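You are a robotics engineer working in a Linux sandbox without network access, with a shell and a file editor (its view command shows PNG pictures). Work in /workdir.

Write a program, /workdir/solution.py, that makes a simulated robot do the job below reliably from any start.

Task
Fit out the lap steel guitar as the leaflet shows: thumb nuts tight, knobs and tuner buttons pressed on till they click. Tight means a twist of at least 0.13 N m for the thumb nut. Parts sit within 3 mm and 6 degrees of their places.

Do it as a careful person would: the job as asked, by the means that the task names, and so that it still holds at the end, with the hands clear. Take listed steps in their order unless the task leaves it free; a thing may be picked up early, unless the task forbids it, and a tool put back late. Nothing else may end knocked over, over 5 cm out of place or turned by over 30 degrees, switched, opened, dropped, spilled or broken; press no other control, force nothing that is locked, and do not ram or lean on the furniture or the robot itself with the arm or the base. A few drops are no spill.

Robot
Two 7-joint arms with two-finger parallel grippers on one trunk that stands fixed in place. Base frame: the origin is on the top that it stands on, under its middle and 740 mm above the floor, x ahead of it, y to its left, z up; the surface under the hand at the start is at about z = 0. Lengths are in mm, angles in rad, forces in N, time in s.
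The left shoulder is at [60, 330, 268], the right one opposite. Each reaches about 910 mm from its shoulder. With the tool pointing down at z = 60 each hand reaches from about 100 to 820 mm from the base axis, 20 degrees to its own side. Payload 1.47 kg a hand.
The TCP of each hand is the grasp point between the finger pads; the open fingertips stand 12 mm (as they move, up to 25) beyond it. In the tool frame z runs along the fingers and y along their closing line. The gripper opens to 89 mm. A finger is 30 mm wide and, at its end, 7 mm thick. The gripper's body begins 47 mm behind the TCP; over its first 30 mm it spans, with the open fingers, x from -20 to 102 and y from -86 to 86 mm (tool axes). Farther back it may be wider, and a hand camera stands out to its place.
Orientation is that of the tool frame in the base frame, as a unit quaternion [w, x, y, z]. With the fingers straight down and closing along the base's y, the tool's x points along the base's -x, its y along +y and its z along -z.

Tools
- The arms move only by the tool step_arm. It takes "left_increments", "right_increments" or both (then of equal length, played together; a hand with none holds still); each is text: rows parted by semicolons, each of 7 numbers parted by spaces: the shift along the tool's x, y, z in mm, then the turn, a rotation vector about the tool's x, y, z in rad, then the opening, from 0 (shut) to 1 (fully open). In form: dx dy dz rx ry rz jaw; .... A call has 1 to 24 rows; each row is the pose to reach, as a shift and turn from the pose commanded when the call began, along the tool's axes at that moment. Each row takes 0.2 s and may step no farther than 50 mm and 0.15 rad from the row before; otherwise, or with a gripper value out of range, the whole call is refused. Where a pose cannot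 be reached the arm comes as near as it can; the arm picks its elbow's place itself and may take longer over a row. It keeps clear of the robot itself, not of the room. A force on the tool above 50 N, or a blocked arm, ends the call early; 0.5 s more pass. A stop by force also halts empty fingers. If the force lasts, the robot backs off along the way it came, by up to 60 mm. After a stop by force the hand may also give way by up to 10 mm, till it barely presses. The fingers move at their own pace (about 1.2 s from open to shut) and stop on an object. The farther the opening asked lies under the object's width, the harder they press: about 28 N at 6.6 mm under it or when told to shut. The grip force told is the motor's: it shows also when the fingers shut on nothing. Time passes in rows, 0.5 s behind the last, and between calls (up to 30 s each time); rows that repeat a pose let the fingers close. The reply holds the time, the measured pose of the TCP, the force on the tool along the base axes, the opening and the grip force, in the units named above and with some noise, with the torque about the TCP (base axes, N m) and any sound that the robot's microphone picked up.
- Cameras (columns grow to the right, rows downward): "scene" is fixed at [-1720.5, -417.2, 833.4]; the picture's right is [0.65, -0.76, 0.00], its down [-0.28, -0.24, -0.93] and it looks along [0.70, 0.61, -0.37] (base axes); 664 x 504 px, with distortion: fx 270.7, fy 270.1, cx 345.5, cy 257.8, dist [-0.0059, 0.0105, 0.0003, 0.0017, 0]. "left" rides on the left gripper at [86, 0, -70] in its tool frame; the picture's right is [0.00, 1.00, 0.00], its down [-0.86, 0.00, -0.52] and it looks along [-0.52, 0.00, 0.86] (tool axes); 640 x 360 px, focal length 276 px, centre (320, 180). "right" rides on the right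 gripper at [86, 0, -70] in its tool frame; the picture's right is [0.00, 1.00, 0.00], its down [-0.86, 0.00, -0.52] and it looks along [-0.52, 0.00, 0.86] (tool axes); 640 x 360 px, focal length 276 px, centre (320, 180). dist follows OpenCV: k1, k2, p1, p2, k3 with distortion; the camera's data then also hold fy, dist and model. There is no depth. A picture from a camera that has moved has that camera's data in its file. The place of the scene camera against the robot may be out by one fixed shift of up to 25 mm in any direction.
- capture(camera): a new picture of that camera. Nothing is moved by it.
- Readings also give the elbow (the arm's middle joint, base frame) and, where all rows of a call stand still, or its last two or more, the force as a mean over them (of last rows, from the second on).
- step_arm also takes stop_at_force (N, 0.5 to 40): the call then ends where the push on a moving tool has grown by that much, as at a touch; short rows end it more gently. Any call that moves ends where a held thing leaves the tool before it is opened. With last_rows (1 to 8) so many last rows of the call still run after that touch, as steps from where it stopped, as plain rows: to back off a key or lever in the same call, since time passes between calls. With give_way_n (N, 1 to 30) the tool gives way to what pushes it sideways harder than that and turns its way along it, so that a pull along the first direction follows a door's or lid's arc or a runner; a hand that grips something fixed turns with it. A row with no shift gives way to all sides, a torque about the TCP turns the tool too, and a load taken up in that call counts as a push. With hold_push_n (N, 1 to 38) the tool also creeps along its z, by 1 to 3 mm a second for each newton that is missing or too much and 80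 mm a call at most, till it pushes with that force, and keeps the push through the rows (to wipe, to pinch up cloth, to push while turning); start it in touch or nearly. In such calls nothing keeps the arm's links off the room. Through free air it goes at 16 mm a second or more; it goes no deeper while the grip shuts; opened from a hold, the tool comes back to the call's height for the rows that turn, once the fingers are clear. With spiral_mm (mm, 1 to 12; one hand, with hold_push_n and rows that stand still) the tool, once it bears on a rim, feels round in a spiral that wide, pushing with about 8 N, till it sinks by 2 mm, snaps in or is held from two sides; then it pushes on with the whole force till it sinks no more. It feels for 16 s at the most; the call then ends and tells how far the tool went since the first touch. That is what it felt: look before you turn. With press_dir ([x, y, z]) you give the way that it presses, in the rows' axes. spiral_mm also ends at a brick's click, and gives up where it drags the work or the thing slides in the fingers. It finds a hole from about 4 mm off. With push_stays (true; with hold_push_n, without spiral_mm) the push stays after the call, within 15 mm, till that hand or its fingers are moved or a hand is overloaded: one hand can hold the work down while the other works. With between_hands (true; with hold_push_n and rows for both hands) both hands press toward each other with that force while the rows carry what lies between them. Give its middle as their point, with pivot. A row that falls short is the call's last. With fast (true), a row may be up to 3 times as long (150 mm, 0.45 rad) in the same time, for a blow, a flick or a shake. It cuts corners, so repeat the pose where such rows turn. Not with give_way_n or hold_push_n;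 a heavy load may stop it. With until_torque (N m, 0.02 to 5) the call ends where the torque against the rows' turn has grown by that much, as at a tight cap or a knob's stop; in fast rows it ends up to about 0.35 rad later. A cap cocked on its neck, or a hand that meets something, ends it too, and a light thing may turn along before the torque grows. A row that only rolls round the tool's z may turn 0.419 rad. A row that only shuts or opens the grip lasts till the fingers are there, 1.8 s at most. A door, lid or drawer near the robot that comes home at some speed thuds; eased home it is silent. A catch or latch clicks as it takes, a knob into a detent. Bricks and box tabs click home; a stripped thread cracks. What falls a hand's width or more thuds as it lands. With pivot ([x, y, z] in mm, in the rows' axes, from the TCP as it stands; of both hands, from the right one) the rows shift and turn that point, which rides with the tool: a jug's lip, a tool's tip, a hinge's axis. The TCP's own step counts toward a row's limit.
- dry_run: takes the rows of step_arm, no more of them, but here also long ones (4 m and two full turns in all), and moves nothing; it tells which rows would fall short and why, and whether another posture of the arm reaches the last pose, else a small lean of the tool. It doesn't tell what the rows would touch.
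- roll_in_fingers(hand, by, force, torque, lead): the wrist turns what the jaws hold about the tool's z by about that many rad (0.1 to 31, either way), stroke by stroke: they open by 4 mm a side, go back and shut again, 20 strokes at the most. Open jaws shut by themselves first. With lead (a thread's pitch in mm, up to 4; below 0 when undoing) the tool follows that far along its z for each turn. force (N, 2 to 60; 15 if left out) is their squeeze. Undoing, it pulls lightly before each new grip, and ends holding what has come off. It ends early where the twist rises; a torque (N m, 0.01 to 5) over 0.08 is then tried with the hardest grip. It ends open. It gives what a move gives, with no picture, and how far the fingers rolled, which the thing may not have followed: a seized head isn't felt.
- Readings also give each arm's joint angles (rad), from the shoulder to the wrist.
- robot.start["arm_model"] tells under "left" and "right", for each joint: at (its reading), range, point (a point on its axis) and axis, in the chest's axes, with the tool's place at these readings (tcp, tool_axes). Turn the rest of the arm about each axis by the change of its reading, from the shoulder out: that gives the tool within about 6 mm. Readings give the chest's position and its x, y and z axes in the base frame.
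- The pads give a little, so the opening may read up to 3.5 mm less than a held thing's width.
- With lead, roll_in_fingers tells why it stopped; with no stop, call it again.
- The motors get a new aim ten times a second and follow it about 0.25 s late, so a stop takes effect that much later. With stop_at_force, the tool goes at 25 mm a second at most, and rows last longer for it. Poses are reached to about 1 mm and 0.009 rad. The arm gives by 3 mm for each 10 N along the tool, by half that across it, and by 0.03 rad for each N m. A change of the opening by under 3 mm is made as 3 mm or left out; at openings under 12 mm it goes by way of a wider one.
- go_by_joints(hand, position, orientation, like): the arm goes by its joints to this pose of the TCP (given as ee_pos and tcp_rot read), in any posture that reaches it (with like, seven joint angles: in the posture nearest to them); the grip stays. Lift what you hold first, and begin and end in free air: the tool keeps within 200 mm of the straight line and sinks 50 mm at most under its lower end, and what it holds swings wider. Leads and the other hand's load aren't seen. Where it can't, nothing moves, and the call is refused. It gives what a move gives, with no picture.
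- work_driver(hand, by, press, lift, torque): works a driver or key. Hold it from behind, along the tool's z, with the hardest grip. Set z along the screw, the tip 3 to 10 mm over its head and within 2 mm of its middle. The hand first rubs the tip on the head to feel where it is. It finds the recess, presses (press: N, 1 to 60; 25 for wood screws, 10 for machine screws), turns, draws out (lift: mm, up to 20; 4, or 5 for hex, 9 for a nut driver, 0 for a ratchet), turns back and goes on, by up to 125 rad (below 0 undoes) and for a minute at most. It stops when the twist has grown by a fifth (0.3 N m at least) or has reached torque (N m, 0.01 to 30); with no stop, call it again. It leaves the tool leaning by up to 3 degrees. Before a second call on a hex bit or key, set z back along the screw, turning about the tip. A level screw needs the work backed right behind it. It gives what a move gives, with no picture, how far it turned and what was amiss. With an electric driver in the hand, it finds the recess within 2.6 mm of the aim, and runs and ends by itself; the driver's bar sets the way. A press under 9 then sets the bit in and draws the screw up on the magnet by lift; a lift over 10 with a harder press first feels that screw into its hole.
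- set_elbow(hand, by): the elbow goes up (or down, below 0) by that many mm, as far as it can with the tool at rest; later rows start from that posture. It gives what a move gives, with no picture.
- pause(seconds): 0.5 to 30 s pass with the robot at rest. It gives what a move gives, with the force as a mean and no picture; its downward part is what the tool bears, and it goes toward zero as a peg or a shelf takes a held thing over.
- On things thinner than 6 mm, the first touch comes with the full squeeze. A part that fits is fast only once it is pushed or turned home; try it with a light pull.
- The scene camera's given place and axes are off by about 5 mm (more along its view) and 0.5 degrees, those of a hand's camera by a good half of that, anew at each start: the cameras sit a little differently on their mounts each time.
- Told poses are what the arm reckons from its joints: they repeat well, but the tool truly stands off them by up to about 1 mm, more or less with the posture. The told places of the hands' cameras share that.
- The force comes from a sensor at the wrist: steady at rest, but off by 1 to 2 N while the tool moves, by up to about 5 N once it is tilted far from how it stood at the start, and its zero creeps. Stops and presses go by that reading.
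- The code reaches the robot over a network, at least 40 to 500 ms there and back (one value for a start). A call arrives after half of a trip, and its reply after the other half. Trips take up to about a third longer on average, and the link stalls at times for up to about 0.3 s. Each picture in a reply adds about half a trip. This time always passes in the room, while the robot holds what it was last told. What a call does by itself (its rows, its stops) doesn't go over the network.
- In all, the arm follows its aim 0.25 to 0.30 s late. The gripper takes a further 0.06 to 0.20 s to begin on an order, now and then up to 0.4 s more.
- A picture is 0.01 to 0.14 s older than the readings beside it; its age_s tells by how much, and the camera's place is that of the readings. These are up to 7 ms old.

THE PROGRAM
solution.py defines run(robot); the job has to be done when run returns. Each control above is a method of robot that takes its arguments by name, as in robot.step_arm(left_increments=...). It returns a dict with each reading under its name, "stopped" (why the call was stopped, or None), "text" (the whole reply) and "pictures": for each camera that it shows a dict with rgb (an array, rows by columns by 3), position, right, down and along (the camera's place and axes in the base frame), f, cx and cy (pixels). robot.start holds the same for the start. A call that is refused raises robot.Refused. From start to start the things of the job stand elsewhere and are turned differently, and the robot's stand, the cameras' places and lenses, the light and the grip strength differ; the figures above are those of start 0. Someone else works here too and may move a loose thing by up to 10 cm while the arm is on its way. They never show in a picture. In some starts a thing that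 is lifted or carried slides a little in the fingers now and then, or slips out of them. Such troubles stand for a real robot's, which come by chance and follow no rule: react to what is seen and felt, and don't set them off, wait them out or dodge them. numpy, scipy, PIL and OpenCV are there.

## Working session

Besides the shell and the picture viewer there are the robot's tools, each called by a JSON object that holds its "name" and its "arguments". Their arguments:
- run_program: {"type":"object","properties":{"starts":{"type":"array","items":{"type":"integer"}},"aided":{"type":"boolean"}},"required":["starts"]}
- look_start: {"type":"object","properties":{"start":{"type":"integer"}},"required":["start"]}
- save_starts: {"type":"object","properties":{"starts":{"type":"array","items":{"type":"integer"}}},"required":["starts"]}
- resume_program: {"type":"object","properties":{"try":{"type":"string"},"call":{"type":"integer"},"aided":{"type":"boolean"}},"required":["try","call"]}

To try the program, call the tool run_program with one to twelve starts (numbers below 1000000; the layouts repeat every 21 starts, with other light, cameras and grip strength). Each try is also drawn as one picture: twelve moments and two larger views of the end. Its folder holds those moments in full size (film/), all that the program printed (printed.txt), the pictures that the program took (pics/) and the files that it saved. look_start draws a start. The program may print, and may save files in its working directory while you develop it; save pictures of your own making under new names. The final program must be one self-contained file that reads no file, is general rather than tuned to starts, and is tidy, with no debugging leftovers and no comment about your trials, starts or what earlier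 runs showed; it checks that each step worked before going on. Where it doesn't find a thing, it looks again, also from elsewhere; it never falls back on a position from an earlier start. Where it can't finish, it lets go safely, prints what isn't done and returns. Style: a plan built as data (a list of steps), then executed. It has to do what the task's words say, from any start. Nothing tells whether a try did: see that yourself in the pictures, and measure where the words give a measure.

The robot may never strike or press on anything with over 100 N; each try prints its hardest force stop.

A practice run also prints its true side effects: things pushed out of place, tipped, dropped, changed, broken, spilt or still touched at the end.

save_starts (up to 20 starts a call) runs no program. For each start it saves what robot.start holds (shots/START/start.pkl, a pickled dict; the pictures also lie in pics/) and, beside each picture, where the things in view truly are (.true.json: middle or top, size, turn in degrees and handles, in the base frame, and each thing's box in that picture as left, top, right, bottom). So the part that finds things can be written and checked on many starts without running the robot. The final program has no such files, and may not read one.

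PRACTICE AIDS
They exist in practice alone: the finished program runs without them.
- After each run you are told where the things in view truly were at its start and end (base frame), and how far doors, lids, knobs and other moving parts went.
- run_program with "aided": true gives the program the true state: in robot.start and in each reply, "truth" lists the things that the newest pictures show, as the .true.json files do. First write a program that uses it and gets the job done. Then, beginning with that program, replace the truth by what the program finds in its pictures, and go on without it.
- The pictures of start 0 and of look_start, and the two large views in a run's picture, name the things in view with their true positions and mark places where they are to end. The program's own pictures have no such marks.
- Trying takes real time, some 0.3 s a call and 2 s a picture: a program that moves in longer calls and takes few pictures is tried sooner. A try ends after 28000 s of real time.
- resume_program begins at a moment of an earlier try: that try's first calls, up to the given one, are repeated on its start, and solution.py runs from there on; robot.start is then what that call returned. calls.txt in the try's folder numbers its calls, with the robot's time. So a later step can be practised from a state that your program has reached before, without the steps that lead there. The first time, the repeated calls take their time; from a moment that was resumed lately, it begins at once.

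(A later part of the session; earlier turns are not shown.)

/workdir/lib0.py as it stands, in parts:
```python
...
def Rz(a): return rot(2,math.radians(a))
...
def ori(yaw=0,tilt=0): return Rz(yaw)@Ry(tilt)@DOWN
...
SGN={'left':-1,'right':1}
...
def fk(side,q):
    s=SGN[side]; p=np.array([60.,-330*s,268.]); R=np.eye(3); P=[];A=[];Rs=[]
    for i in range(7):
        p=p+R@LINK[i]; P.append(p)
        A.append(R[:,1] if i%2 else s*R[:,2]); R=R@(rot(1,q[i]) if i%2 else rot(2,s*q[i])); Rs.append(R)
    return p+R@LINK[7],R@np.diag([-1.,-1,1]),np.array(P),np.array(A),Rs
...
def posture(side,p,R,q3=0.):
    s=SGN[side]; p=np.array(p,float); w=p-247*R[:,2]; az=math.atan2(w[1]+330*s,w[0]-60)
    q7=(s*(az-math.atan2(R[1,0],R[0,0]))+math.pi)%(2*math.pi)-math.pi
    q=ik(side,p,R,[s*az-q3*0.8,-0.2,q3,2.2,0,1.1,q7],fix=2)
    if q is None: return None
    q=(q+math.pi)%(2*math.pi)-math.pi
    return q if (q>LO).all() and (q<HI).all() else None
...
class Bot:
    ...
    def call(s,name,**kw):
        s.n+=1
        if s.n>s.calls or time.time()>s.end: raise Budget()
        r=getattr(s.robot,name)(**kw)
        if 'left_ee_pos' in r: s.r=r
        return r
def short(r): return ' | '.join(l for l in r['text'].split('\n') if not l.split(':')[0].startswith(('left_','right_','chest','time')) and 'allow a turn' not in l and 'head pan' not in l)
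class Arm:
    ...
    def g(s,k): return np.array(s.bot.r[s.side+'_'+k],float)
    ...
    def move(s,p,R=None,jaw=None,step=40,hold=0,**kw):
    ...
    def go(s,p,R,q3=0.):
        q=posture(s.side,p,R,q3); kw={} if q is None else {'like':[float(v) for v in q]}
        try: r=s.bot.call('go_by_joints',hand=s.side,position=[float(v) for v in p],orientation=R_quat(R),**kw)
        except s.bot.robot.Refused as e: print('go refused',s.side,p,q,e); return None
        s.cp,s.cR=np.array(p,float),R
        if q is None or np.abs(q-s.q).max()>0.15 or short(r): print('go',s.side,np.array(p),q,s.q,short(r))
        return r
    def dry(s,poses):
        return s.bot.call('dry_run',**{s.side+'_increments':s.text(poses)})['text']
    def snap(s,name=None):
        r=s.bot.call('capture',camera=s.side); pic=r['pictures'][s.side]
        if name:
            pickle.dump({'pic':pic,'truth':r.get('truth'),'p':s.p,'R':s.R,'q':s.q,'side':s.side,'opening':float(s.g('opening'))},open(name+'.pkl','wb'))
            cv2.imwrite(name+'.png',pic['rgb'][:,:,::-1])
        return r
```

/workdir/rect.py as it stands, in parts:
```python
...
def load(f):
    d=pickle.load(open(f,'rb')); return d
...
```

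```bash
cd /workdir
cat > body.py <<'EOF'
def tip(w):
    y=35.465-(88.9-w)/2; return 12+math.sqrt(55**2-y*y)-42.04
def rep(a,r,tag):
    s=short(r); s=s.replace('the force on the tool changed by as much as was asked; the commanded pose now lies on the row\'s line, as far along as the tool got','touch')
    print(tag,'t',r.get('time'),'p',a.p,'F',a.g('wrist_force'),'Tz',a.g('ft_torque')[2],'op',a.g('opening'),'|',s[:230])
def run(robot):
    B=Bot(robot,400,1200); L=Arm(B,'left'); R=Arm(B,'right')
    b=np.array([372,55.])
    def pick(a,n,xy,Rm,w,zg,m=16,off=0):
        t=tip(w); o=min(1,(w+m)/88.8); p=np.r_[xy,zg]-Rm[:,2]*t-off*Rm[:,0]
        a.go(p+[0,0,25]-Rm[:,2]*75,Rm); d=a.dry([(p+[0,0,25],Rm,o),(p,Rm,o)])
        if 'every row' not in d: print(n,d[:300])
        a.move(p+[0,0,25],jaw=o,hold=3); a.move(p,step=5,stop_at_force=5)
        r=a.move(a.cp,jaw=0); rep(a,r,n+' shut'); a.snap(n+'1')
        a.move(p+[0,0,25]); a.move(p+[0,0,25]-Rm[:,2]*75); return p-np.r_[xy,0],o
    def show(a,n,name,to):
        r=a.snap(n+'4'); print('   ',[(t['centre'],t['yaw'],t['tilt'],t['foot_top_z']) for t in r['truth'] if t['name'] in(name,'lap steel body') and np.hypot(*(t['centre'][:2]-(to if t['name']==name else b)))<30])
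    def relay(a,n,xy,az,ang,w,zg,to,name):
        Rm=ori(180+az,-ang); h,o=pick(a,n,xy,Rm,w,zg,off=5); p=np.r_[to,0]+h
        a.go(p+[0,0,100],Rm); a.move(p+[0,0,8]); r=a.move(p-[0,0,4],step=1.5,stop_at_force=3); rep(a,r,n+' down %.1f'%(a.p[2]-h[2]))
        a.move(a.cp,jaw=o); a.move(p+[0,0,100]); show(a,n,name,to)
    def job(a,n,xy,yaw,w,zg,to,yaw2,ztop,zlow,push=0,name=None,seat=None):
        h,o=pick(a,n,xy,ori(yaw),w,zg); h=h[2]; to=b+to
        a.go([*to,130],ori(yaw2)); a.move([*to,ztop+h+3],hold=2)
        r=a.move([*to,zlow+h],step=1.5,stop_at_force=3); rep(a,r,n+' touch bottom=%.1f'%(a.p[2]-h))
        if seat and a.p[2]-h>seat:
            r=a.move(a.cp,hold=3,hold_push_n=8,spiral_mm=4); rep(a,r,n+' spiral bottom=%.1f'%(a.p[2]-h))
        if push:
            for k in range(12):
                r=a.move(a.cp-[0,0,1.2],hold=1); rep(a,r,n+' push bottom=%.1f'%(a.p[2]-h))
                if 'heard' in r['text'] or a.g('wrist_force')[2]>34: break
        if name=='thumb nut':
            for k in range(3):
                r=B.call('roll_in_fingers',hand=a.side,by=31,force=15,torque=0.2,lead=0.8); rep(a,r,n+' roll'); print(short(r)); a.cp,a.cR=a.p,a.R
                if 'twist' in r['text']: break
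        a.move(a.cp,jaw=o); a.move([*to,130]); show(a,n,name,to)
    R.go([250,-560,260],ori(130)); L.go([300,200,260],ori(180,15))
    print(L.dry([(np.array([20,0,400.]),ori(120),1)])[:300]); print(L.dry([(np.array([50,0,110.]),ori(120),1)])[:300])
    job(L,'b1',(193,185),180,16,10,(-28+1.5,285),180,60,40,push=1,name='tuner button',seat=54)
    job(L,'b2',(178,85),180,16,10,(-28,321+2.5),180,60,40,push=1,name='tuner button',seat=54)
    relay(L,'b3',(137,286),-30,30,16,8,(195,130),'tuner button')
    L.go([300,400,260],ori(190)); L.go([250,560,260],ori(230))
    job(R,'plate',(118,-142),114,28,12.5,(64+1.2,-247),90,56-12,38-12,name='control plate',seat=30)
    job(R,'knob',(172,26),180,23,8,(64,-217),180,56,38,push=1,name='control knob',seat=50)
    job(R,'bri',(259,-269),181,84,3,(0,-337),270,60,38,name='bridge',seat=43)
    relay(R,'n1',(212,-254),30,20,18,6,(190,-100),'thumb nut')
    job(R,'nut',(190,-100),180,18,7,(-30,-337),180,60,45,name='thumb nut')
EOF
cat lib0.py body.py > solution.py
```

```text
(no output)
```

{"name": "run_program", "arguments": {"starts": [0], "aided": true}}

```text
start 0: the program crashed; ended at 108 s after 69 calls; force stops 0; side effects: none; picture: runs/015_start0/film.png
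truly, at the start (base frame, mm): fretboard middle [260.0, 235.0, 15.0], turned -90.0 degrees; pickup middle [246.0, -41.0, 15.0], turned -8.0 degrees; pickup surround middle [226.0, -165.0, 5.0], turned 6.0 degrees; control plate middle [118.0, -142.0, 14.0], turned -66.0 degrees; bridge middle [259.0, -269.0, 9.0], turned 1.0 degrees; lap steel body middle [372.0, 55.0, 30.0], turned -90.0 degrees; leaflet middle [597.0, 153.0, 133.0], turned -89.0 degrees; long batten rest middle [260.0, 235.0, 6.0], turned -90.0 degrees; tin of wax middle [330.0, -470.0, 16.0], turned -90.0 degrees; short batten rest middle [118.0, -142.0, 6.0], turned -66.0 degrees
truly, at the end (base frame, mm): fretboard middle [260.0, 235.0, 15.0], turned -90.0 degrees; bone nut bar middle [128.0, 49.0, 12.0], turned 18.0 degrees; pickup middle [246.0, -41.0, 15.0], turned -8.0 degrees; pickup surround middle [226.0, -165.0, 5.0], turned 6.0 degrees; control plate middle [118.0, -142.0, 14.0], turned -66.0 degrees; bridge middle [259.0, -269.0, 9.0], turned 1.0 degrees; thumb nut middle [212.0, -254.0, 7.0], turned -86.0 degrees; thumb nut middle [213.0, -318.0, 7.0], turned -128.0 degrees; control knob middle [172.0, 26.0, 9.0], turned -95.0 degrees; tuner button middle [137.0, 286.0, 10.0], turned -89.0 degrees; tuner button middle [155.0, 349.0, 10.0], turned -77.0 degrees; tuner button middle [96.0, 159.0, 10.0], turned -121.0 degrees; tuner button middle [109.0, 109.0, 10.0], turned -88.0 degrees; long batten rest middle [260.0, 235.0, 6.0], turned -90.0 degrees; lap steel body middle [372.0, 55.0, 30.0], turned -90.0 degrees; tin of wax middle [330.0, -470.0, 16.0], turned -90.0 degrees
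z 0.01 op 15.7 | 
b2 push bottom=49.9 t 78.0 p [344.1 376.5  84.9] F [-7.6 -1.4 16.3] Tz 0.0 op 15.7 | 
b2 push bottom=49.8 t 79.3 p [344.1 376.4  84.8] F [-8.9 -1.7 19. ] Tz 0.01 op 15.7 | 
b2 push bottom=49.9 t 80.7 p [343.9 376.3  84.9] F [-9.9 -1.7 21.2] Tz 0.01 op 15.7 | 
b2 push bottom=49.7 t 82.0 p [344.  376.3  84.7] F [-11.   -2.   23.7] Tz 0.01 op 15.7 | 
b2 push bottom=48.9 t 83.3 p [343.9 376.1  83.9] F [-12.9  -2.4  25.1] Tz -0.01 op 15.7 | heard: snap
    [([344.0, 376.0, 59.0], -54.0, 0, [49.0, 68.0])]
b3 left hand would fall short: row 1, 2 (row 1: the arm would meet the robot's body; short by 21.0 mm and 0.0 rad; no clear posture reaches the last pose from here; it does with the tool turned by [0.052, -0.244, -0.087] rad about the base axes)
move: left hand out of reach, approached as far as the arm can: row 2 (row 2: the arm would meet the robot's body; short by 21.0 mm and 0.0 rad)
move: left hand out of reach, approached as far as the arm can: row 1 (row 1: the arm would meet the robot's body; short by 4.0 mm and 0.0 rad)
b3 shut t 93.8 p [152.9 276.7  74.5] F [-0.3 -0.1 -0.4] Tz -0.01 op 0.0 | 
move: left hand out of reach, approached as far as the arm can: row 1 (row 1: the arm would meet the robot's body; short by 19.0 mm and 0.0 rad)
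b3 down -3.5 t 104.3 p [202.  126.1  28.6] F [-0.2 -0.1  0.2] Tz 0.0 op 0.0 | stopped in row 8 (left hand): touch
Traceback (most recent call last):
  File "solution.py", line 132, in run
    relay(L,'b3',(137,286),-30,30,16,8,(195,130),'tuner button')
    ~~~~~^^^^^^^^^^^^^^^^^^^^^^^^^^^^^^^^^^^^^^^^^^^^^^^^^^^^^^^
  File "solution.py", line 112, in relay
    a.move(a.cp,jaw=o); a.move(p+[0,0,100]); show(a,n,name,to)
                                             ~~~~^^^^^^^^^^^^^
  File "solution.py", line 108, in show
    r=a.snap(n+'4'); print('   ',[(t['centre'],t['yaw'],t['tilt'],t['foot_top_z']) for t in r['truth'] if t['name'] in(name,'lap steel body') and np.hypot(*(t['centre'][:2]-(to if t['name']==name else b)))<30])
                                                                                                                                                             ~~~~~~~~~~~~~~~^^~~~~~~~~~~~~~~~~~~~~~~~~~~~~~
TypeError: unsupported operand type(s) for -: 'list' and 'tuple'
```

```bash
cd /workdir; cut -c1-330 $(ls -d runs/* | tail -1)/printed.txt | head -48
```

```text
every row is in reach
left hand would fall short: row 1 (row 1: the arm would meet the robot's body; short by 26.0 mm and 0.087 rad; no clear posture reaches the last pose from here)
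b1 shut t 17.6 p [192.8 185.3  35.1] F [ 0.2 -0.1  0.2] Tz 0.0 op 15.7 | 
b1 touch bottom=58.5 t 27.1 p [345.3 340.   93.5] F [-0.6  0.4  0.6] Tz 0.01 op 15.7 | stopped in row 5 (left hand): touch
move: the left tool went since the first touch: [-0.7, -0.1, -7.7] | stopped in row 4 (left hand): it sank and bears again, or is held from two sides; the commanded pose is now the measured one
b1 spiral bottom=50.9 t 29.8 p [344.8 339.9  85.9] F [0.  0.  1.7] Tz 0.0 op 15.7 | the left tool went since the first touch: [-0.7, -0.1, -7.7] | stopped in row 4 (left hand): it sank and bears again, or is held from two sides; the commanded pose is now the measured one
b1 push bottom=50.7 t 31.2 p [344.9 340.   85.7] F [-1.7  0.3  5.7] Tz 0.0 op 15.7 | 
b1 push bottom=50.3 t 32.5 p [344.9 340.   85.3] F [-2.9 -0.1  7.9] Tz 0.0 op 15.7 | 
b1 push bottom=50.3 t 33.8 p [344.9 340.   85.3] F [-3.3 -0.1  8.9] Tz 0.0 op 15.7 | 
b1 push bottom=50.2 t 35.0 p [344.9 340.   85.2] F [-5.9 -0.2 14.2] Tz 0.0 op 15.7 | 
b1 push bottom=50.2 t 36.4 p [344.9 340.   85.2] F [-7.2 -0.1 16.9] Tz 0.0 op 15.7 | 
b1 push bottom=50.1 t 37.7 p [345.  340.   85.1] F [-8.5 -0.3 19.5] Tz 0.0 op 15.7 | 
b1 push bottom=50.1 t 39.0 p [345.  340.   85.1] F [-10.   -0.3  22.3] Tz 0.01 op 15.7 | 
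b1 push bottom=49.8 t 40.3 p [345.1 340.   84.8] F [-10.6  -0.4  24.1] Tz 0.0 op 15.7 | 
b1 push bottom=49.1 t 41.6 p [345.4 340.2  84.1] F [-9.5 -0.3 22.1] Tz 0.02 op 15.7 | 
b1 push bottom=47.1 t 42.9 p [345.8 340.2  82.1] F [-7.4 -0.7 22.3] Tz 0.02 op 15.7 | 
b1 push bottom=46.1 t 44.2 p [346.3 340.1  81.1] F [-7.2 -0.9 22.6] Tz 0.02 op 15.7 | 
b1 push bottom=45.2 t 45.5 p [346.5 340.2  80.2] F [-7.3 -0.9 22.5] Tz 0.02 op 15.7 | 
    [([344.0, 340.0, 60.0], -100.0, 0, [50.0, 69.0])]
b2 shut t 58.2 p [178.3  85.   34.8] F [-0.1  0.1 -0.1] Tz 0.0 op 15.7 | 
b2 touch bottom=60.0 t 67.0 p [343.9 378.8  95. ] F [0.  0.  0.3] Tz 0.0 op 15.7 | stopped in row 5 (left hand): touch
move: the left tool went since the first touch: [-1.1, -2.4, -9.7] | stopped in row 4 (left hand): it sank and bears again, or is held from two sides; the commanded pose is now the measured one
b2 spiral bottom=50.1 t 71.4 p [343.6 376.5  85.1] F [-0.3  0.2  1.5] Tz 0.01 op 15.7 | the left tool went since the first touch: [-1.1, -2.4, -9.7] | stopped in row 4 (left hand): it sank and bears again, or is held from two sides; the commanded pose is now the measured one
b2 push bottom=50.0 t 72.8 p [344.  376.5  85. ] F [-0.8 -0.2  2.7] Tz 0.0 op 15.7 | 
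b2 push bottom=50.0 t 74.0 p [344.  376.5  85. ] F [-2.3 -0.5  5.6] Tz 0.01 op 15.7 | 
b2 push bottom=49.9 t 75.4 p [344.  376.5  84.9] F [-5.1 -1.  11.1] Tz 0.0 op 15.7 | 
b2 push bottom=49.9 t 76.8 p [344.1 376.5  84.9] F [-6.3 -1.1 13.7] Tz 0.01 op 15.7 | 
b2 push bottom=49.9 t 78.0 p [344.1 376.5  84.9] F [-7.6 -1.4 16.3] Tz 0.0 op 15.7 | 
b2 push bottom=49.8 t 79.3 p [344.1 376.4  84.8] F [-8.9 -1.7 19. ] Tz 0.01 op 15.7 | 
b2 push bottom=49.9 t 80.7 p [343.9 376.3  84.9] F [-9.9 -1.7 21.2] Tz 0.01 op 15.7 | 
b2 push bottom=49.7 t 82.0 p [344.  376.3  84.7] F [-11.   -2.   23.7] Tz 0.01 op 15.7 | 
b2 push bottom=48.9 t 83.3 p [343.9 376.1  83.9] F [-12.9  -2.4  25.1] Tz -0.01 op 15.7 | heard: snap
    [([344.0, 376.0, 59.0], -54.0, 0, [49.0, 68.0])]
b3 left hand would fall short: row 1, 2 (row 1: the arm would meet the robot's body; short by 21.0 mm and 0.0 rad; no clear posture reaches the last pose from here; it does with the tool turned by [0.052, -0.244, -0.087] rad about the base axes)
move: left hand out of reach, approached as far as the arm can: row 2 (row 2: the arm would meet the robot's body; short by 21.0 mm and 0.0 rad)
move: left hand out of reach, approached as far as the arm can: row 1 (row 1: the arm would meet the robot's body; short by 4.0 mm and 0.0 rad)
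b3 shut t 93.8 p [152.9 276.7  74.5] F [-0.3 -0.1 -0.4] Tz -0.01 op 0.0 | 
move: left hand out of reach, approached as far as the arm can: row 1 (row 1: the arm would meet the robot's body; short by 19.0 mm and 0.0 rad)
b3 down -3.5 t 104.3 p [202.  126.1  28.6] F [-0.2 -0.1  0.2] Tz 0.0 op 0.0 | stopped in row 8 (left hand): touch
Traceback (most recent call last):
  File "solution.py", line 132, in run
    relay(L,'b3',(137,286),-30,30,16,8,(195,130),'tuner button')
    ~~~~~^^^^^^^^^^^^^^^^^^^^^^^^^^^^^^^^^^^^^^^^^^^^^^^^^^^^^^^
  File "solution.py", line 112, in relay
```

```bash
cd /workdir
cat > t.py <<'EOF'
from lib0 import *
t,T,P,A,_=fk('right',[0.46,-1.2,0,3.13,0,1.22,0.46]); print(t,P)
for ang in (0,15,30,35):
  Rm=ori(150,-ang); p=np.r_[137,286,8]-Rm[:,2]*25-5*Rm[:,0]; q=posture('left',p,Rm); print(ang,p,q, None if q is None else np.linalg.norm(fk('left',q)[2][5]-[60,330,268]))
import pickle,collections
log=pickle.load(open('runs/014_start0/log.pkl','rb'))
print(collections.Counter(__import__('re').sub(r'[-0-9.]+','N',l[5]) for l in log).most_common(8))
EOF
python t.py
```

```text
[ 210.31 -255.53  127.83] [[  60.   -330.    268.  ]
 [  60.   -330.    268.  ]
 [-184.7  -451.24  374.17]
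 [-167.65 -442.79  423.1 ]
 [ 144.07 -288.35  375.26]
 [ 144.07 -288.35  375.26]
 [ 211.43 -254.97  277.62]]
0 [132.67 288.5   33.  ] None None
15 [138.42 285.18  33.44] None None
30 [144.08 281.92  32.15] [ 0.52 -0.39  0.    3.09 -0.    0.97 -0.  ] 155.2455158714362
35 [145.87 280.88  31.35] [ 0.52 -0.26  0.    3.01 -0.    1.   -0.  ] 178.45056313380607
[("left hand would fall short: row N, N (row N: the arm would meet the robot's body; short by N mm and N rad; no clear posture reaches the last pose from here)", 74), ("right hand would fall short: row N, N (row N: the arm would meet the robot's body; short by N mm and N rad; no clear posture reaches the last pose from here)", 64), ('right hand would fall short: row N, N (row N: the arm would meet the other arm; short by N mm and N rad; no clear posture reaches the last pose from here)', 52), ('every row is in reach', 42), ('left hand would fall short: row N, N (row N: the arm would meet the other arm; short by N mm and N rad; no clear posture reaches the last pose from here)', 36), ("right hand would fall short: row N, N (row N: the arm would meet the robot's body; short by N mm and N rad; another posture of the arm reaches the last pose)", 24), ("left hand would fall short: row N, N (row N: the arm would meet the robot's body; short by N mm and N rad; another posture of the arm reaches the last pose)", 14), ('left hand would fall short: row N, N (row N: the arm would meet the other arm; short by N mm and N rad; no clear posture reaches the last pose from here; it does with the tool turned by [N, N, N] rad about the base axes)', 14)]
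```

```bash
cd /workdir; cat > body.py <<'EOF'
import re
def run(robot):
    B=Bot(robot,400,900); L=Arm(B,'left'); R=Arm(B,'right')
    R.go([250,-560,260],ori(130)); L.go([250,560,260],ori(230))
    L.move(L.cp,jaw=.3,hold=4); R.move(R.cp,jaw=.3,hold=4)
    for a,az in [(L,-63),(R,80)]:
        c=np.array([60,-330*SGN[a.side],0.]); u=Rz(az)[:,0]
        for cam,ang,da in [(0,0,0),(0,15,0),(0,25,0),(0,30,0),(0,35,0),(0,40,0),(0,35,-20),(0,35,20),(0,35,-40),(0,35,40),(0,25,-45),(0,25,45),(0,25,-80),(0,25,80),(1,45,-20),(1,45,20),(1,55,-20),(1,55,20),(1,55,-45),(1,55,45)]:
            Rm=ori(180+az+da,-ang)@Rz(180*cam); f=lambda d,z:c+u*d+[0,0,z]-Rm[:,2]*25
            h=f(200,130); q=posture(a.side,h,Rm)
            if q is None: print(a.side,cam,ang,da,'no ik'); continue
            if a.go(h,Rm) is None: continue
            ds=[200,180,160,150,140,130,120]+list(range(115,60,-5))
            t=a.dry([(f(d,10),Rm,.3) for d in ds]); m=re.search(r'short: row (\d+)',t)
            print(a.side,cam,ang,da,'first bad d',ds[int(m.group(1))-1] if m else None,'another' in t,t[t.find('(row'):][:70],a.q)
        a.go([250,-560*SGN[a.side],260],ori(180-50*SGN[a.side]))
EOF
cat lib0.py body.py > solution.py
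```

```text
(no output)
```

{"name": "run_program", "arguments": {"starts": [0], "aided": true}}

```text
start 0: the program ran to its end; ended at 166 s after 85 calls; force stops 0; side effects: none; picture: runs/016_start0/film.png
truly, at the start (base frame, mm): fretboard middle [260.0, 235.0, 15.0], turned -90.0 degrees; pickup middle [246.0, -41.0, 15.0], turned -8.0 degrees; pickup surround middle [226.0, -165.0, 5.0], turned 6.0 degrees; control plate middle [118.0, -142.0, 14.0], turned -66.0 degrees; bridge middle [259.0, -269.0, 9.0], turned 1.0 degrees; lap steel body middle [372.0, 55.0, 30.0], turned -90.0 degrees; leaflet middle [597.0, 153.0, 133.0], turned -89.0 degrees; long batten rest middle [260.0, 235.0, 6.0], turned -90.0 degrees; tin of wax middle [330.0, -470.0, 16.0], turned -90.0 degrees; short batten rest middle [118.0, -142.0, 6.0], turned -66.0 degrees
truly, at the end (base frame, mm): fretboard middle [260.0, 235.0, 15.0], turned -90.0 degrees; pickup middle [246.0, -41.0, 15.0], turned -8.0 degrees; pickup surround middle [226.0, -165.0, 5.0], turned 6.0 degrees; control plate middle [118.0, -142.0, 14.0], turned -66.0 degrees; bridge middle [259.0, -269.0, 9.0], turned 1.0 degrees; thumb nut middle [212.0, -254.0, 7.0], turned -86.0 degrees; thumb nut middle [213.0, -318.0, 7.0], turned -128.0 degrees; control knob middle [172.0, 26.0, 9.0], turned -95.0 degrees; control knob middle [164.0, -33.0, 9.0], turned -111.0 degrees; tuner button middle [178.0, 85.0, 10.0], turned -54.0 degrees; packet of strings middle [330.0, 570.0, 9.0], turned -82.0 degrees; tin of wax middle [330.0, -470.0, 16.0], turned -90.0 degrees; banded pack of coasters middle [340.0, 870.0, 12.0], turned -90.0 degrees; long batten rest middle [260.0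, 235.0, 6.0], turned -90.0 degrees
5 0 first bad d 70 False (row 17: the arm would meet the robot's body; short by 3.0 mm and 0.0  [ 1.36 -0.23  0.03  2.52  0.01  1.46 -0.01]
right 0 40 0 first bad d 65 False (row 18: the arm would meet the robot's body; short by 6.0 mm and 0.0  [ 1.36 -0.13  0.04  2.46  0.    1.51 -0.  ]
right 0 35 -20 first bad d 75 False (row 16: the arm would meet the robot's body; short by 4.0 mm and 0.0  [ 1.27 -0.25 -0.02  2.54  0.11  1.45  0.16]
right 0 35 20 first bad d 180 False (row 2: the arm would meet the robot's body; short by 7.0 mm and 0.0 r [ 1.58 -0.25 -0.03  2.54 -0.12  1.45 -0.14]
right 0 35 -40 first bad d 80 False (row 15: the arm would meet the robot's body; short by 6.0 mm and 0.0  [ 1.07 -0.3   0.03  2.6   0.24  1.42  0.29]
right 0 35 40 first bad d 200 False (row 1: the arm would meet the robot's body; short by 99.0 mm and 0.0  [ 1.64 -0.3   0.05  2.59 -0.22  1.42 -0.31]
right 0 25 -45 first bad d 85 False (row 14: the arm would meet the robot's body; short by 4.0 mm and 0.0  [ 1.14 -0.52 -0.02  2.73  0.21  1.31  0.43]
right 0 25 45 first bad d 200 False (row 1: the arm would meet the robot's body; short by 46.0 mm and 0.0  [ 1.62 -0.51  0.05  2.73 -0.2   1.32 -0.44]
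right 0 25 -80 first bad d 120 False (row 7: the arm would meet the robot's body; short by 8.0 mm and 0.0 r [ 0.93 -0.72  0.02  2.88  0.39  1.28  0.78]
right 0 25 80 first bad d 120 False (row 7: the arm would meet the robot's body; short by 5.0 mm and 0.0 r [ 1.8  -0.73  0.04  2.88 -0.35  1.26 -0.81]
right 1 45 -20 first bad d 70 False (row 17: the arm would meet the robot's body; short by 6.0 mm and 0.0  [ 1.22 -0.06  0.    2.42  0.12  1.56 -3.02]
go right [  91.66 -115.63  147.68] [ 1.57 -0.06  0.    2.42 -0.13  1.56  3.02] [ 1.35 -0.06  0.21  2.42 -0.12  1.56  3.  ] 
right 1 45 20 first bad d 85 False (row 14: joint 1, 7 at its end (1 is at the shoulder); short by 5.0 mm [ 1.35 -0.06  0.21  2.42 -0.12  1.56  3.  ]
right 1 55 -20 first bad d 65 False (row 18: the arm would meet the robot's body; short by 7.0 mm and 0.0  [ 1.11  0.12  0.1   2.3   0.13  1.68 -3.02]
right 1 55 20 first bad d 200 False (row 1: the arm would meet the robot's body; short by 16.0 mm and 0.0  [ 1.47  0.12  0.12  2.3  -0.14  1.68  3.04]
right 1 55 -45 first bad d 75 False (row 16: the arm would meet the robot's body; short by 6.0 mm and 0.0  [ 0.86  0.04  0.12  2.4   0.29  1.62 -2.9 ]
go refused right [  82.98 -116.26  144.34] [ 1.81  0.04  0.    2.4  -0.3   1.62  2.91] it found no way there; nothing moved
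```

```bash
cd /workdir; cut -c1-200 $(ls -d runs/* | tail -1)/printed.txt | head -28
```

```text
left 0 0 0 first bad d 160 False (row 3: joint 4 at its end (1 is at the shoulder); short by 20.0 mm an [ 1.08 -1.02  0.02  3.    0.02  1.16 -0.01]
left 0 15 0 first bad d 100 False (row 11: the arm would meet the robot's body; short by 4.0 mm and 0.0  [ 1.07 -0.64  0.03  2.79  0.01  1.25 -0.01]
left 0 25 0 first bad d 80 False (row 15: the arm would meet the robot's body; short by 5.0 mm and 0.0  [ 1.06 -0.43  0.04  2.65  0.01  1.35 -0.01]
left 0 30 0 first bad d 75 False (row 16: the arm would meet the robot's body; short by 4.0 mm and 0.0  [ 1.06 -0.32  0.04  2.58  0.01  1.4  -0.01]
left 0 35 0 first bad d 70 False (row 17: the arm would meet the robot's body; short by 8.0 mm and 0.0  [ 1.06 -0.22  0.04  2.52  0.01  1.46 -0.  ]
left 0 40 0 first bad d 70 False (row 17: the arm would meet the robot's body; short by 6.0 mm and 0.0  [ 1.06 -0.14  0.04  2.46  0.    1.51 -0.  ]
left 0 35 -20 first bad d 70 False (row 17: the arm would meet the robot's body; short by 6.0 mm and 0.0  [ 1.21 -0.24  0.04  2.54 -0.11  1.45 -0.16]
left 0 35 20 first bad d 80 False (row 15: the arm would meet the robot's body; short by 4.0 mm and 0.0  [ 0.93 -0.24  0.02  2.54  0.12  1.45  0.15]
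left 0 35 -40 first bad d 80 False (row 15: the arm would meet the robot's body; short by 3.0 mm and 0.0  [ 1.36 -0.3   0.04  2.6  -0.22  1.42 -0.31]
left 0 35 40 first bad d 85 False (row 14: the arm would meet the robot's body; short by 5.0 mm and 0.0  [ 0.78 -0.3   0.02  2.6   0.23  1.42  0.3 ]
left 0 25 -45 first bad d 85 False (row 14: the arm would meet the robot's body; short by 4.0 mm and 0.0  [ 1.33 -0.51  0.04  2.73 -0.21  1.31 -0.44]
left 0 25 45 first bad d 95 False (row 12: the arm would meet the robot's body; short by 3.0 mm and 0.0  [ 0.81 -0.52  0.02  2.73  0.23  1.32  0.41]
left 0 25 -80 first bad d 110 False (row 9: the arm would meet the robot's body; short by 7.0 mm and 0.0 r [ 1.51 -0.72  0.03  2.88 -0.35  1.26 -0.81]
left 0 25 80 first bad d 140 False (row 5: the arm would meet the robot's body; short by 10.0 mm and 0.0  [ 0.65 -0.72  0.01  2.87  0.38  1.27  0.79]
left 1 45 -20 first bad d 70 False (row 17: joint 1 at its end (1 is at the shoulder); short by 5.0 mm an [ 1.21 -0.06  0.07  2.42 -0.13  1.56  3.01]
left 1 45 20 first bad d 75 False (row 16: the arm would meet the robot's body; short by 5.0 mm and 0.0  [ 1.07 -0.05 -0.14  2.41  0.12  1.56 -3.01]
left 1 55 -20 first bad d None False h [ 1.22  0.12  0.06  2.3  -0.14  1.68  3.04]
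left 1 55 20 first bad d 70 False (row 17: the arm would meet the robot's body; short by 6.0 mm and 0.0  [ 0.77  0.12  0.14  2.3   0.12  1.68 -3.02]
go left [144.47 132.32 144.34] [ 1.52  0.04  0.    2.4  -0.3   1.62  2.91] [ 1.2   0.04  0.32  2.4  -0.3   1.63  2.92] 
left 1 55 -45 first bad d 100 False (row 11: the arm would meet the robot's body; short by 5.0 mm and 0.0  [ 1.2   0.04  0.32  2.4  -0.3   1.63  2.92]
left 1 55 45 first bad d 80 False (row 15: the arm would meet the robot's body; short by 5.0 mm and 0.0  [ 0.6   0.04  0.09  2.4   0.29  1.62 -2.9 ]
right 0 0 0 first bad d 160 False (row 3: joint 4 at its end (1 is at the shoulder); short by 20.0 mm an [ 1.38 -1.02  0.02  3.    0.02  1.16 -0.01]
right 0 15 0 first bad d 100 False (row 11: the arm would meet the robot's body; short by 5.0 mm and 0.0  [ 1.36 -0.64  0.04  2.79  0.02  1.25 -0.01]
right 0 25 0 first bad d 70 False (row 17: the arm would meet the robot's body; short by 6.0 mm and 0.0  [ 1.43 -0.43 -0.03  2.65 -0.01  1.35  0.01]
right 0 30 0 first bad d 70 False (row 17: the arm would meet the robot's body; short by 5.0 mm and 0.0  [ 1.43 -0.33 -0.03  2.59 -0.01  1.4   0.01]
right 0 35 0 first bad d 70 False (row 17: the arm would meet the robot's body; short by 3.0 mm and 0.0  [ 1.36 -0.23  0.03  2.52  0.01  1.46 -0.01]
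right 0 40 0 first bad d 65 False (row 18: the arm would meet the robot's body; short by 6.0 mm and 0.0  [ 1.36 -0.13  0.04  2.46  0.    1.51 -0.  ]
right 0 35 -20 first bad d 75 False (row 16: the arm would meet the robot's body; short by 4.0 mm and 0.0  [ 1.27 -0.25 -0.02  2.54  0.11  1.45  0.16]
```

```bash
cd /workdir; cat > body.py <<'EOF'
import re
def run(robot):
    B=Bot(robot,400,900); L=Arm(B,'left'); R=Arm(B,'right')
    R.go([250,-560,260],ori(130)); L.go([250,560,260],ori(230))
    L.move(L.cp,jaw=.3,hold=4); R.move(R.cp,jaw=.3,hold=4)
    for a,az in [(L,-30),(R,20)]:
        c=np.array([60,-330*SGN[a.side],0.]); u=Rz(az)[:,0]
        for d,ang in [(180,0),(130,15),(100,25),(84,30),(80,35)]:
          s=''
          for q3 in (-.8,-.4,0,.4,.8):
            Rm=ori(180+az,-ang); p=c+u*d+[0,0,10]-Rm[:,2]*25; h=p-Rm[:,2]*100; q=posture(a.side,h,Rm,q3)
            if q is None: s+='  noik'; continue
            if a.go(h,Rm,q3) is None: s+='  nogo'; continue
            t=a.dry([(p-Rm[:,2]*k,Rm,.3) for k in range(90,-1,-10)]); m=re.search(r'short: row (\d+)',t)
            s+='  %s%s'%(m.group(1) if m else 'OK','j' if 'joint' in t else '')
          print(a.side,d,ang,s)
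        a.go([250,-560*SGN[a.side],260],ori(180-50*SGN[a.side]))
EOF
cat lib0.py body.py > solution.py
```

```text
(no output)
```

{"name": "run_program", "arguments": {"starts": [0], "aided": true}}

```text
start 0: the program ran to its end; ended at 126 s after 104 calls; force stops 0; side effects: none; picture: runs/017_start0/film.png
truly, at the start (base frame, mm): fretboard middle [260.0, 235.0, 15.0], turned -90.0 degrees; pickup middle [246.0, -41.0, 15.0], turned -8.0 degrees; pickup surround middle [226.0, -165.0, 5.0], turned 6.0 degrees; control plate middle [118.0, -142.0, 14.0], turned -66.0 degrees; bridge middle [259.0, -269.0, 9.0], turned 1.0 degrees; lap steel body middle [372.0, 55.0, 30.0], turned -90.0 degrees; leaflet middle [597.0, 153.0, 133.0], turned -89.0 degrees; long batten rest middle [260.0, 235.0, 6.0], turned -90.0 degrees; tin of wax middle [330.0, -470.0, 16.0], turned -90.0 degrees; short batten rest middle [118.0, -142.0, 6.0], turned -66.0 degrees
truly, at the end (base frame, mm): fretboard middle [260.0, 235.0, 15.0], turned -90.0 degrees; pickup middle [246.0, -41.0, 15.0], turned -8.0 degrees; pickup surround middle [226.0, -165.0, 5.0], turned 6.0 degrees; control plate middle [118.0, -142.0, 14.0], turned -66.0 degrees; bridge middle [259.0, -269.0, 9.0], turned 1.0 degrees; thumb nut middle [212.0, -254.0, 7.0], turned -86.0 degrees; thumb nut middle [213.0, -318.0, 7.0], turned -128.0 degrees; control knob middle [172.0, 26.0, 9.0], turned -95.0 degrees; control knob middle [164.0, -33.0, 9.0], turned -111.0 degrees; tuner button middle [178.0, 85.0, 10.0], turned -54.0 degrees; packet of strings middle [330.0, 570.0, 9.0], turned -82.0 degrees; tin of wax middle [330.0, -470.0, 16.0], turned -90.0 degrees; banded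 pack of coasters middle [340.0, 870.0, 12.0], turned -90.0 degrees; long batten rest middle [260.0, 235.0, 6.0], turned -90.0 degrees
go refused left [215.88 240.   135.  ] [-0.27 -1.46  0.8   3.02  0.79  1.55 -0.71] it found no way there; nothing moved
left 180 0   OK  OK  OK  OK  nogo
left 130 15   OK  OK  OK  OK  OK
left 100 25   OK  OK  OK  OK  OK
left 84 30   9  9  9  9  8
left 80 35   8  8  8  8  8
go refused right [ 229.14 -268.44  135.  ] [-0.45 -1.46  0.8   3.02  0.79  1.55 -0.71] it found no way there; nothing moved
right 180 0   OK  OK  OK  OK  nogo
right 130 15   OK  OK  OK  OK  OK
right 100 25   OK  OK  OK  OK  OK
right 84 30   8  8  8  8  8
right 80 35   8  8  8  8  8
```

```bash
cd /workdir; cat > body.py <<'EOF'
import re
def run(robot):
    B=Bot(robot,400,900); L=Arm(B,'left'); R=Arm(B,'right')
    R.go([250,-560,260],ori(130)); L.go([250,560,260],ori(230))
    L.move(L.cp,jaw=.27,hold=4); R.move(R.cp,jaw=.27,hold=4); log=[]
    for a in (L,R):
        c=np.array([60,-330*SGN[a.side],0.])
        for az in (-110,-90,-70,-50,-30,-10,10,30,50,70,90,110):
          u=Rz(az)[:,0]; s=''
          Rm=ori(180+az,-25)
          if a.go(c+u*150+[0,0,130],Rm) is None: continue
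          for ang,z,da,j in [(25,8,0,.27),(35,10,0,.27),(35,30,0,.27),(35,10,0,.6),(15,6,0,.27),(30,9,25,.27),(30,9,-25,.27)]:
            Rm=ori(180+az+da,-ang); ds=[130,120]+list(range(112,68,-2))
            t=a.dry([(c+u*d+[0,0,z]-Rm[:,2]*25,Rm,j) for d in ds]); m=re.search(r'short: row (\d+)',t)
            k=ds[int(m.group(1))-1] if m else 0; s+=' %4d%s'%(k,'j' if 'joint' in t else ' '); log.append((a.side,az,ang,z,da,j,k))
          print(a.side[0],'%4d'%az,s)
        a.go([250,-560*SGN[a.side],260],ori(180-50*SGN[a.side]))
    pickle.dump(log,open('log.pkl','wb'))
EOF
cat lib0.py body.py > solution.py
```

```text
(no output)
```

{"name": "run_program", "arguments": {"starts": [0], "aided": true}}

```text
start 0: the program ran to its end; ended at 125 s after 198 calls; force stops 0; side effects: none; picture: runs/018_start0/film.png
truly, at the start (base frame, mm): fretboard middle [260.0, 235.0, 15.0], turned -90.0 degrees; pickup middle [246.0, -41.0, 15.0], turned -8.0 degrees; pickup surround middle [226.0, -165.0, 5.0], turned 6.0 degrees; control plate middle [118.0, -142.0, 14.0], turned -66.0 degrees; bridge middle [259.0, -269.0, 9.0], turned 1.0 degrees; lap steel body middle [372.0, 55.0, 30.0], turned -90.0 degrees; leaflet middle [597.0, 153.0, 133.0], turned -89.0 degrees; long batten rest middle [260.0, 235.0, 6.0], turned -90.0 degrees; tin of wax middle [330.0, -470.0, 16.0], turned -90.0 degrees; short batten rest middle [118.0, -142.0, 6.0], turned -66.0 degrees
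truly, at the end (base frame, mm): fretboard middle [260.0, 235.0, 15.0], turned -90.0 degrees; pickup middle [246.0, -41.0, 15.0], turned -8.0 degrees; pickup surround middle [226.0, -165.0, 5.0], turned 6.0 degrees; control plate middle [118.0, -142.0, 14.0], turned -66.0 degrees; bridge middle [259.0, -269.0, 9.0], turned 1.0 degrees; thumb nut middle [212.0, -254.0, 7.0], turned -86.0 degrees; thumb nut middle [213.0, -318.0, 7.0], turned -128.0 degrees; control knob middle [172.0, 26.0, 9.0], turned -95.0 degrees; control knob middle [164.0, -33.0, 9.0], turned -111.0 degrees; tuner button middle [178.0, 85.0, 10.0], turned -54.0 degrees; packet of strings middle [330.0, 570.0, 9.0], turned -82.0 degrees; tin of wax middle [330.0, -470.0, 16.0], turned -90.0 degrees; banded pack of coasters middle [340.0, 870.0, 12.0], turned -90.0 degrees; long batten rest middle [260.0, 235.0, 6.0], turned -90.0 degrees
l -110    78    76    86    76    96j   74    84 
l  -90    70     0    78     0    98    74    76 
l  -70    74    72    82    72    96j   80    72 
l  -50    78    76    86    76    96    84    78 
l  -30    82j   80    90    80    96    88    84 
l  -10    84    82    92    82    96j   90    88 
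l   10    84    82    92    82    98    88    90 
l   30    82j   80    90    80    96j   84    88 
l   50    78    76    88    76    96j   78    84 
l   70    74    72    82    72    96j   72    80 
l   90     0     0    76     0    96j   72    74 
l  110    74    72    84    72    94j   82     0 
r -110    76    72    84    72    94j   70    82 
r  -90     0     0    76     0    96    74    72 
r  -70    74    72    82    72    96j   80    72 
r  -50    80    76    88    76    98    86    80 
r  -30    84    80    92    80    96    88    84 
r  -10    84    82    92    82    98    90    88 
r   10    84    82    92    82    96    88    90 
r   30    84    80    92    80    96    84    88 
r   50    80    76    88    76    96    80    86 
r   70    74    72    82    72    96    72    80 
r   90    70     0    78     0    98    76    74 
r  110    80    76    88    76    96    84    74
```

```bash
cd /workdir
cat > body.py <<'EOF'
def tip(w):
    y=35.465-(88.9-w)/2; return 12+math.sqrt(55**2-y*y)-42.04
def rep(a,r,tag):
    s=short(r); s=s.replace('the force on the tool changed by as much as was asked; the commanded pose now lies on the row\'s line, as far along as the tool got','touch')
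    print(tag,'t',r.get('time'),'p',a.p,'F',a.g('wrist_force'),'Tz',a.g('ft_torque')[2],'op',a.g('opening'),'|',s[:400])
def run(robot):
    B=Bot(robot,400,1200); L=Arm(B,'left'); R=Arm(B,'right')
    b=np.array([372,55.])
    def pick(a,n,xy,Rm,w,zg,m=16):
        t=tip(w); o=min(1,(w+m)/88.8); p=np.r_[xy,zg]-Rm[:,2]*t; u=-Rm[:,2]*[1.6,1.6,1]; u/=np.linalg.norm(u)
        a.go(p+u*100,Rm); d=a.dry([(p+u*k,Rm,o) for k in range(90,-1,-10)])
        if 'every row' not in d: print(n,d[:300])
        a.move(p+u*30,jaw=o,hold=3); a.snap(n+'0'); a.move(p,step=5,stop_at_force=5)
        r=a.move(a.cp,jaw=0); rep(a,r,n+' shut'); a.snap(n+'1')
        a.move(p+u*100,step=15); return p-np.r_[xy,0],o
    def show(a,n,name,to):
        r=a.snap(n+'4'); print('   ',[(t['centre'],t['yaw'],t['tilt'],t['foot_top_z']) for t in r['truth'] if t['name'] in(name,'lap steel body') and np.hypot(*(np.array(t['centre'][:2])-(to if t['name']==name else b)))<30])
    def relay(a,n,xy,az,ang,w,zg,to,name):
        Rm=ori(180+az,-ang); h,o=pick(a,n,xy,Rm,w,zg,10); p=np.r_[to,0]+h
        a.go(p+[0,0,100],Rm); a.move(p+[0,0,8]); r=a.move(p-[0,0,4],step=1.5,stop_at_force=3); rep(a,r,n+' down %.1f'%(a.p[2]-h[2]))
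        a.move(a.cp,jaw=o); a.move(p+[0,0,100]); show(a,n,name,to)
    def job(a,n,xy,yaw,w,zg,to,yaw2,ztop,zlow,push=0,name=None,seat=None):
        h,o=pick(a,n,xy,ori(yaw),w,zg); h=h[2]; to=b+to
        a.go([*to,130],ori(yaw2)); a.move([*to,ztop+h+3],hold=2); a.snap(n+'2')
        r=a.move([*to,zlow+h],step=1.5,stop_at_force=3); rep(a,r,n+' touch bottom=%.1f'%(a.p[2]-h))
        if seat and a.p[2]-h>seat:
            r=a.move(a.cp,hold=3,hold_push_n=8,spiral_mm=4); rep(a,r,n+' spiral bottom=%.1f'%(a.p[2]-h))
        if name=='thumb nut':
            for k in range(3):
                r=B.call('roll_in_fingers',hand=a.side,by=31,force=15,torque=0.2,lead=0.8); rep(a,r,n+' roll'); a.cp,a.cR=a.p,a.R; a.jaw=o; a.snap(n+'r%d'%k)
                if 'twist' in r['text']: break
        a.move(a.cp,jaw=o)
        if push:
            top=a.p[2]-h+push; a.move([*a.cp[:2],top+25+6]); a.move(a.cp,jaw=0); r=a.move([*a.cp[:2],top+20],step=1.5,stop_at_force=3); rep(a,r,n+' top=%.1f'%(a.p[2]-25))
            for k in range(10):
                F=a.g('wrist_force'); r=a.move(a.cp+[F[0]*.25-.8*(k==0),F[1]*.25,-2.2],hold=1); rep(a,r,n+' push top=%.1f'%(a.p[2]-25)); print('     cmd-p',a.cp-a.p)
                if 'heard' in r['text'] or a.g('wrist_force')[2]>34: break
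        a.move([*to,130]); show(a,n,name,to)
    R.go([250,-560,260],ori(130)); L.go([300,200,260],ori(180,15))
    job(L,'b1',(193,185),180,16,8,(-28,285),180,60,40,push=19,name='tuner button',seat=54)
    relay(L,'b3',(137,286),-30,35,16,10,(195,130),'tuner button')
    L.go([300,400,260],ori(190)); L.go([250,560,260],ori(230))
    job(R,'plate',(118,-142),114,28,12.5,(64+1.2,-247),90,56-12,38-12,name='control plate',seat=30)
    job(R,'knob',(172,26),180,23,8,(64,-217),180,56,38,push=18,name='control knob',seat=50)
    job(R,'bri',(259,-269),181,84,3,(0,-337),270,60,38,name='bridge',seat=43)
    relay(R,'n1',(212,-254),30,15,18,6,(190,-100),'thumb nut')
    job(R,'nut',(190,-100),180,18,7,(-30,-337),180,60,45,name='thumb nut')
EOF
cat lib0.py body.py > solution.py
```

```text
(no output)
```

{"name": "run_program", "arguments": {"starts": [0], "aided": true}}

```text
start 0: the program ran to its end; ended at 271 s after 136 calls; force stops 0; side effects: none; picture: runs/019_start0/film.png
truly, at the start (base frame, mm): fretboard middle [260.0, 235.0, 15.0], turned -90.0 degrees; pickup middle [246.0, -41.0, 15.0], turned -8.0 degrees; pickup surround middle [226.0, -165.0, 5.0], turned 6.0 degrees; control plate middle [118.0, -142.0, 14.0], turned -66.0 degrees; bridge middle [259.0, -269.0, 9.0], turned 1.0 degrees; lap steel body middle [372.0, 55.0, 30.0], turned -90.0 degrees; leaflet middle [597.0, 153.0, 133.0], turned -89.0 degrees; long batten rest middle [260.0, 235.0, 6.0], turned -90.0 degrees; tin of wax middle [330.0, -470.0, 16.0], turned -90.0 degrees; short batten rest middle [118.0, -142.0, 6.0], turned -66.0 degrees
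truly, at the end (base frame, mm): fretboard middle [260.0, 235.0, 15.0], turned -90.0 degrees; bone nut bar middle [128.0, 49.0, 12.0], turned 18.0 degrees; pickup middle [246.0, -41.0, 15.0], turned -8.0 degrees; pickup surround middle [226.0, -166.0, 5.0], turned 7.0 degrees; control plate middle [429.0, -198.0, 42.0], turned -91.0 degrees; bridge middle [373.0, -254.0, 48.0], turned -93.0 degrees; thumb nut middle [345.0, -279.0, 48.0], turned 108.0 degrees; control knob middle [430.0, -168.0, 54.0], turned -92.0 degrees; control knob middle [164.0, -33.0, 9.0], turned -111.0 degrees; tuner button middle [196.0, 130.0, 10.0], turned -89.0 degrees; tuner button middle [155.0, 349.0, 10.0], turned -77.0 degrees; tuner button middle [96.0, 159.0, 10.0], turned -121.0 degrees; tuner button middle [109.0, 109.0, 10.0], turned -88.0 degrees; tuner button middle [178.0, 85.0, 10.0], turned -54.0 degrees; tin of wax middle [330.0, -470.0, 16.0], turned -90.0 degrees; packet of strings middle [330.0, 570.0, 9.0], turned -82.0 degrees
 in row 4 (right hand): touch
knob push top=70.9 t 148.5 p [ 433.  -166.8   95.9] F [-1.5 -0.1  3.2] Tz 0.01 op 0.0 | 
     cmd-p [ 0.6  -0.17 -1.4 ]
knob push top=70.8 t 149.8 p [ 433.1 -166.8   95.8] F [-3.2 -1.   6.9] Tz 0.02 op 0.0 | 
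     cmd-p [ 0.12 -0.2  -3.5 ]
knob push top=70.7 t 151.1 p [ 433.  -166.8   95.7] F [-4.7 -1.  12.7] Tz 0.02 op 0.0 | 
     cmd-p [-0.57 -0.45 -5.6 ]
knob push top=70.7 t 152.4 p [ 432.9 -166.8   95.7] F [-4.2 -1.9 16. ] Tz 0.02 op 0.0 | 
     cmd-p [-1.65 -0.7  -7.8 ]
knob push top=70.6 t 153.7 p [ 432.8 -166.8   95.6] F [-4.5 -1.5 19.3] Tz 0.02 op 0.0 | 
     cmd-p [-2.6  -1.17 -9.9 ]
knob push top=70.6 t 155.0 p [ 432.7 -166.8   95.6] F [-4.7 -0.9 22.6] Tz -0.01 op 0.0 | 
     cmd-p [ -3.62  -1.55 -12.1 ]
knob push top=70.5 t 156.3 p [ 432.5 -166.7   95.5] F [-4.6 -1.3 25.7] Tz 0.02 op 0.0 | 
     cmd-p [ -4.6   -1.88 -14.2 ]
knob push top=67.6 t 158.2 p [ 430.6 -167.1   92.6] F [-0.1  0.3  0.2] Tz 0.01 op 0.0 | heard: snap
     cmd-p [ -3.85  -1.8  -13.5 ]
    [([430.0, -168.0, 54.0], -92.0, 0, [45.0, 63.0]), ([369.0, 50.0, 30.0], -91.0, 0, [0.0, 60.0])]
bri shut t 169.3 p [ 259.  -269.    16.9] F [0.  0.4 0. ] Tz 0.02 op 84.0 | 
bri touch bottom=60.1 t 179.1 p [ 372.  -281.6   77. ] F [-0.5  0.2  0.2] Tz 0.0 op 84.0 | stopped in row 4 (right hand): touch
bri spiral bottom=59.2 t 196.4 p [ 372.8 -282.5   76.1] F [-0.9 -1.   5.2] Tz -0.06 op 84.0 | the right tool went since the first touch: [0.7, -1.3, -0.5]
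    [([373.0, -254.0, 48.0], -93.0, 157, [35.0, 61.0])]
n1 shut t 209.4 p [ 218.  -250.6   30.1] F [-0.1  0.5  0.2] Tz 0.03 op 16.8 | 
n1 down 0.1 t 218.8 p [196.  -97.4  30.2] F [-0.4  0.3  0.2] Tz 0.03 op 16.8 | stopped in row 8 (right hand): touch
    [([190.0, -101.0, 7.0], -82.0, 0, [0.0, 14.0])]
nut shut t 231.8 p [190.4 -99.6  31.6] F [-0.4  0.6  0.3] Tz 0.01 op 17.6 | 
nut touch bottom=59.6 t 240.5 p [ 342.  -282.1   91.6] F [-0.3  0.3  0.3] Tz 0.01 op 17.6 | stopped in row 4 (right hand): touch
nut roll t 260.5 p [ 342.6 -281.8   88.9] F [-0.1  0.4 -0.2] Tz 0.01 op 0.0 | fingers rolled: 3.316 | strokes: 2 | stopped: the grip shut on nothing
nut roll t 263.5 p [ 342.6 -281.8   88.9] F [-0.4  0.4  0. ] Tz 0.01 op 0.0 | fingers rolled: 0.0 | strokes: 0 | stopped: the jaws are shut, and hold nothing
nut roll t 266.5 p [ 342.6 -281.8   88.9] F [-0.4  0.3 -0.2] Tz 0.01 op 0.0 | fingers rolled: 0.0 | strokes: 0 | stopped: the jaws are shut, and hold nothing
    [([345.0, -279.0, 48.0], 108.0, 90, [37.0, 60.0])]
```

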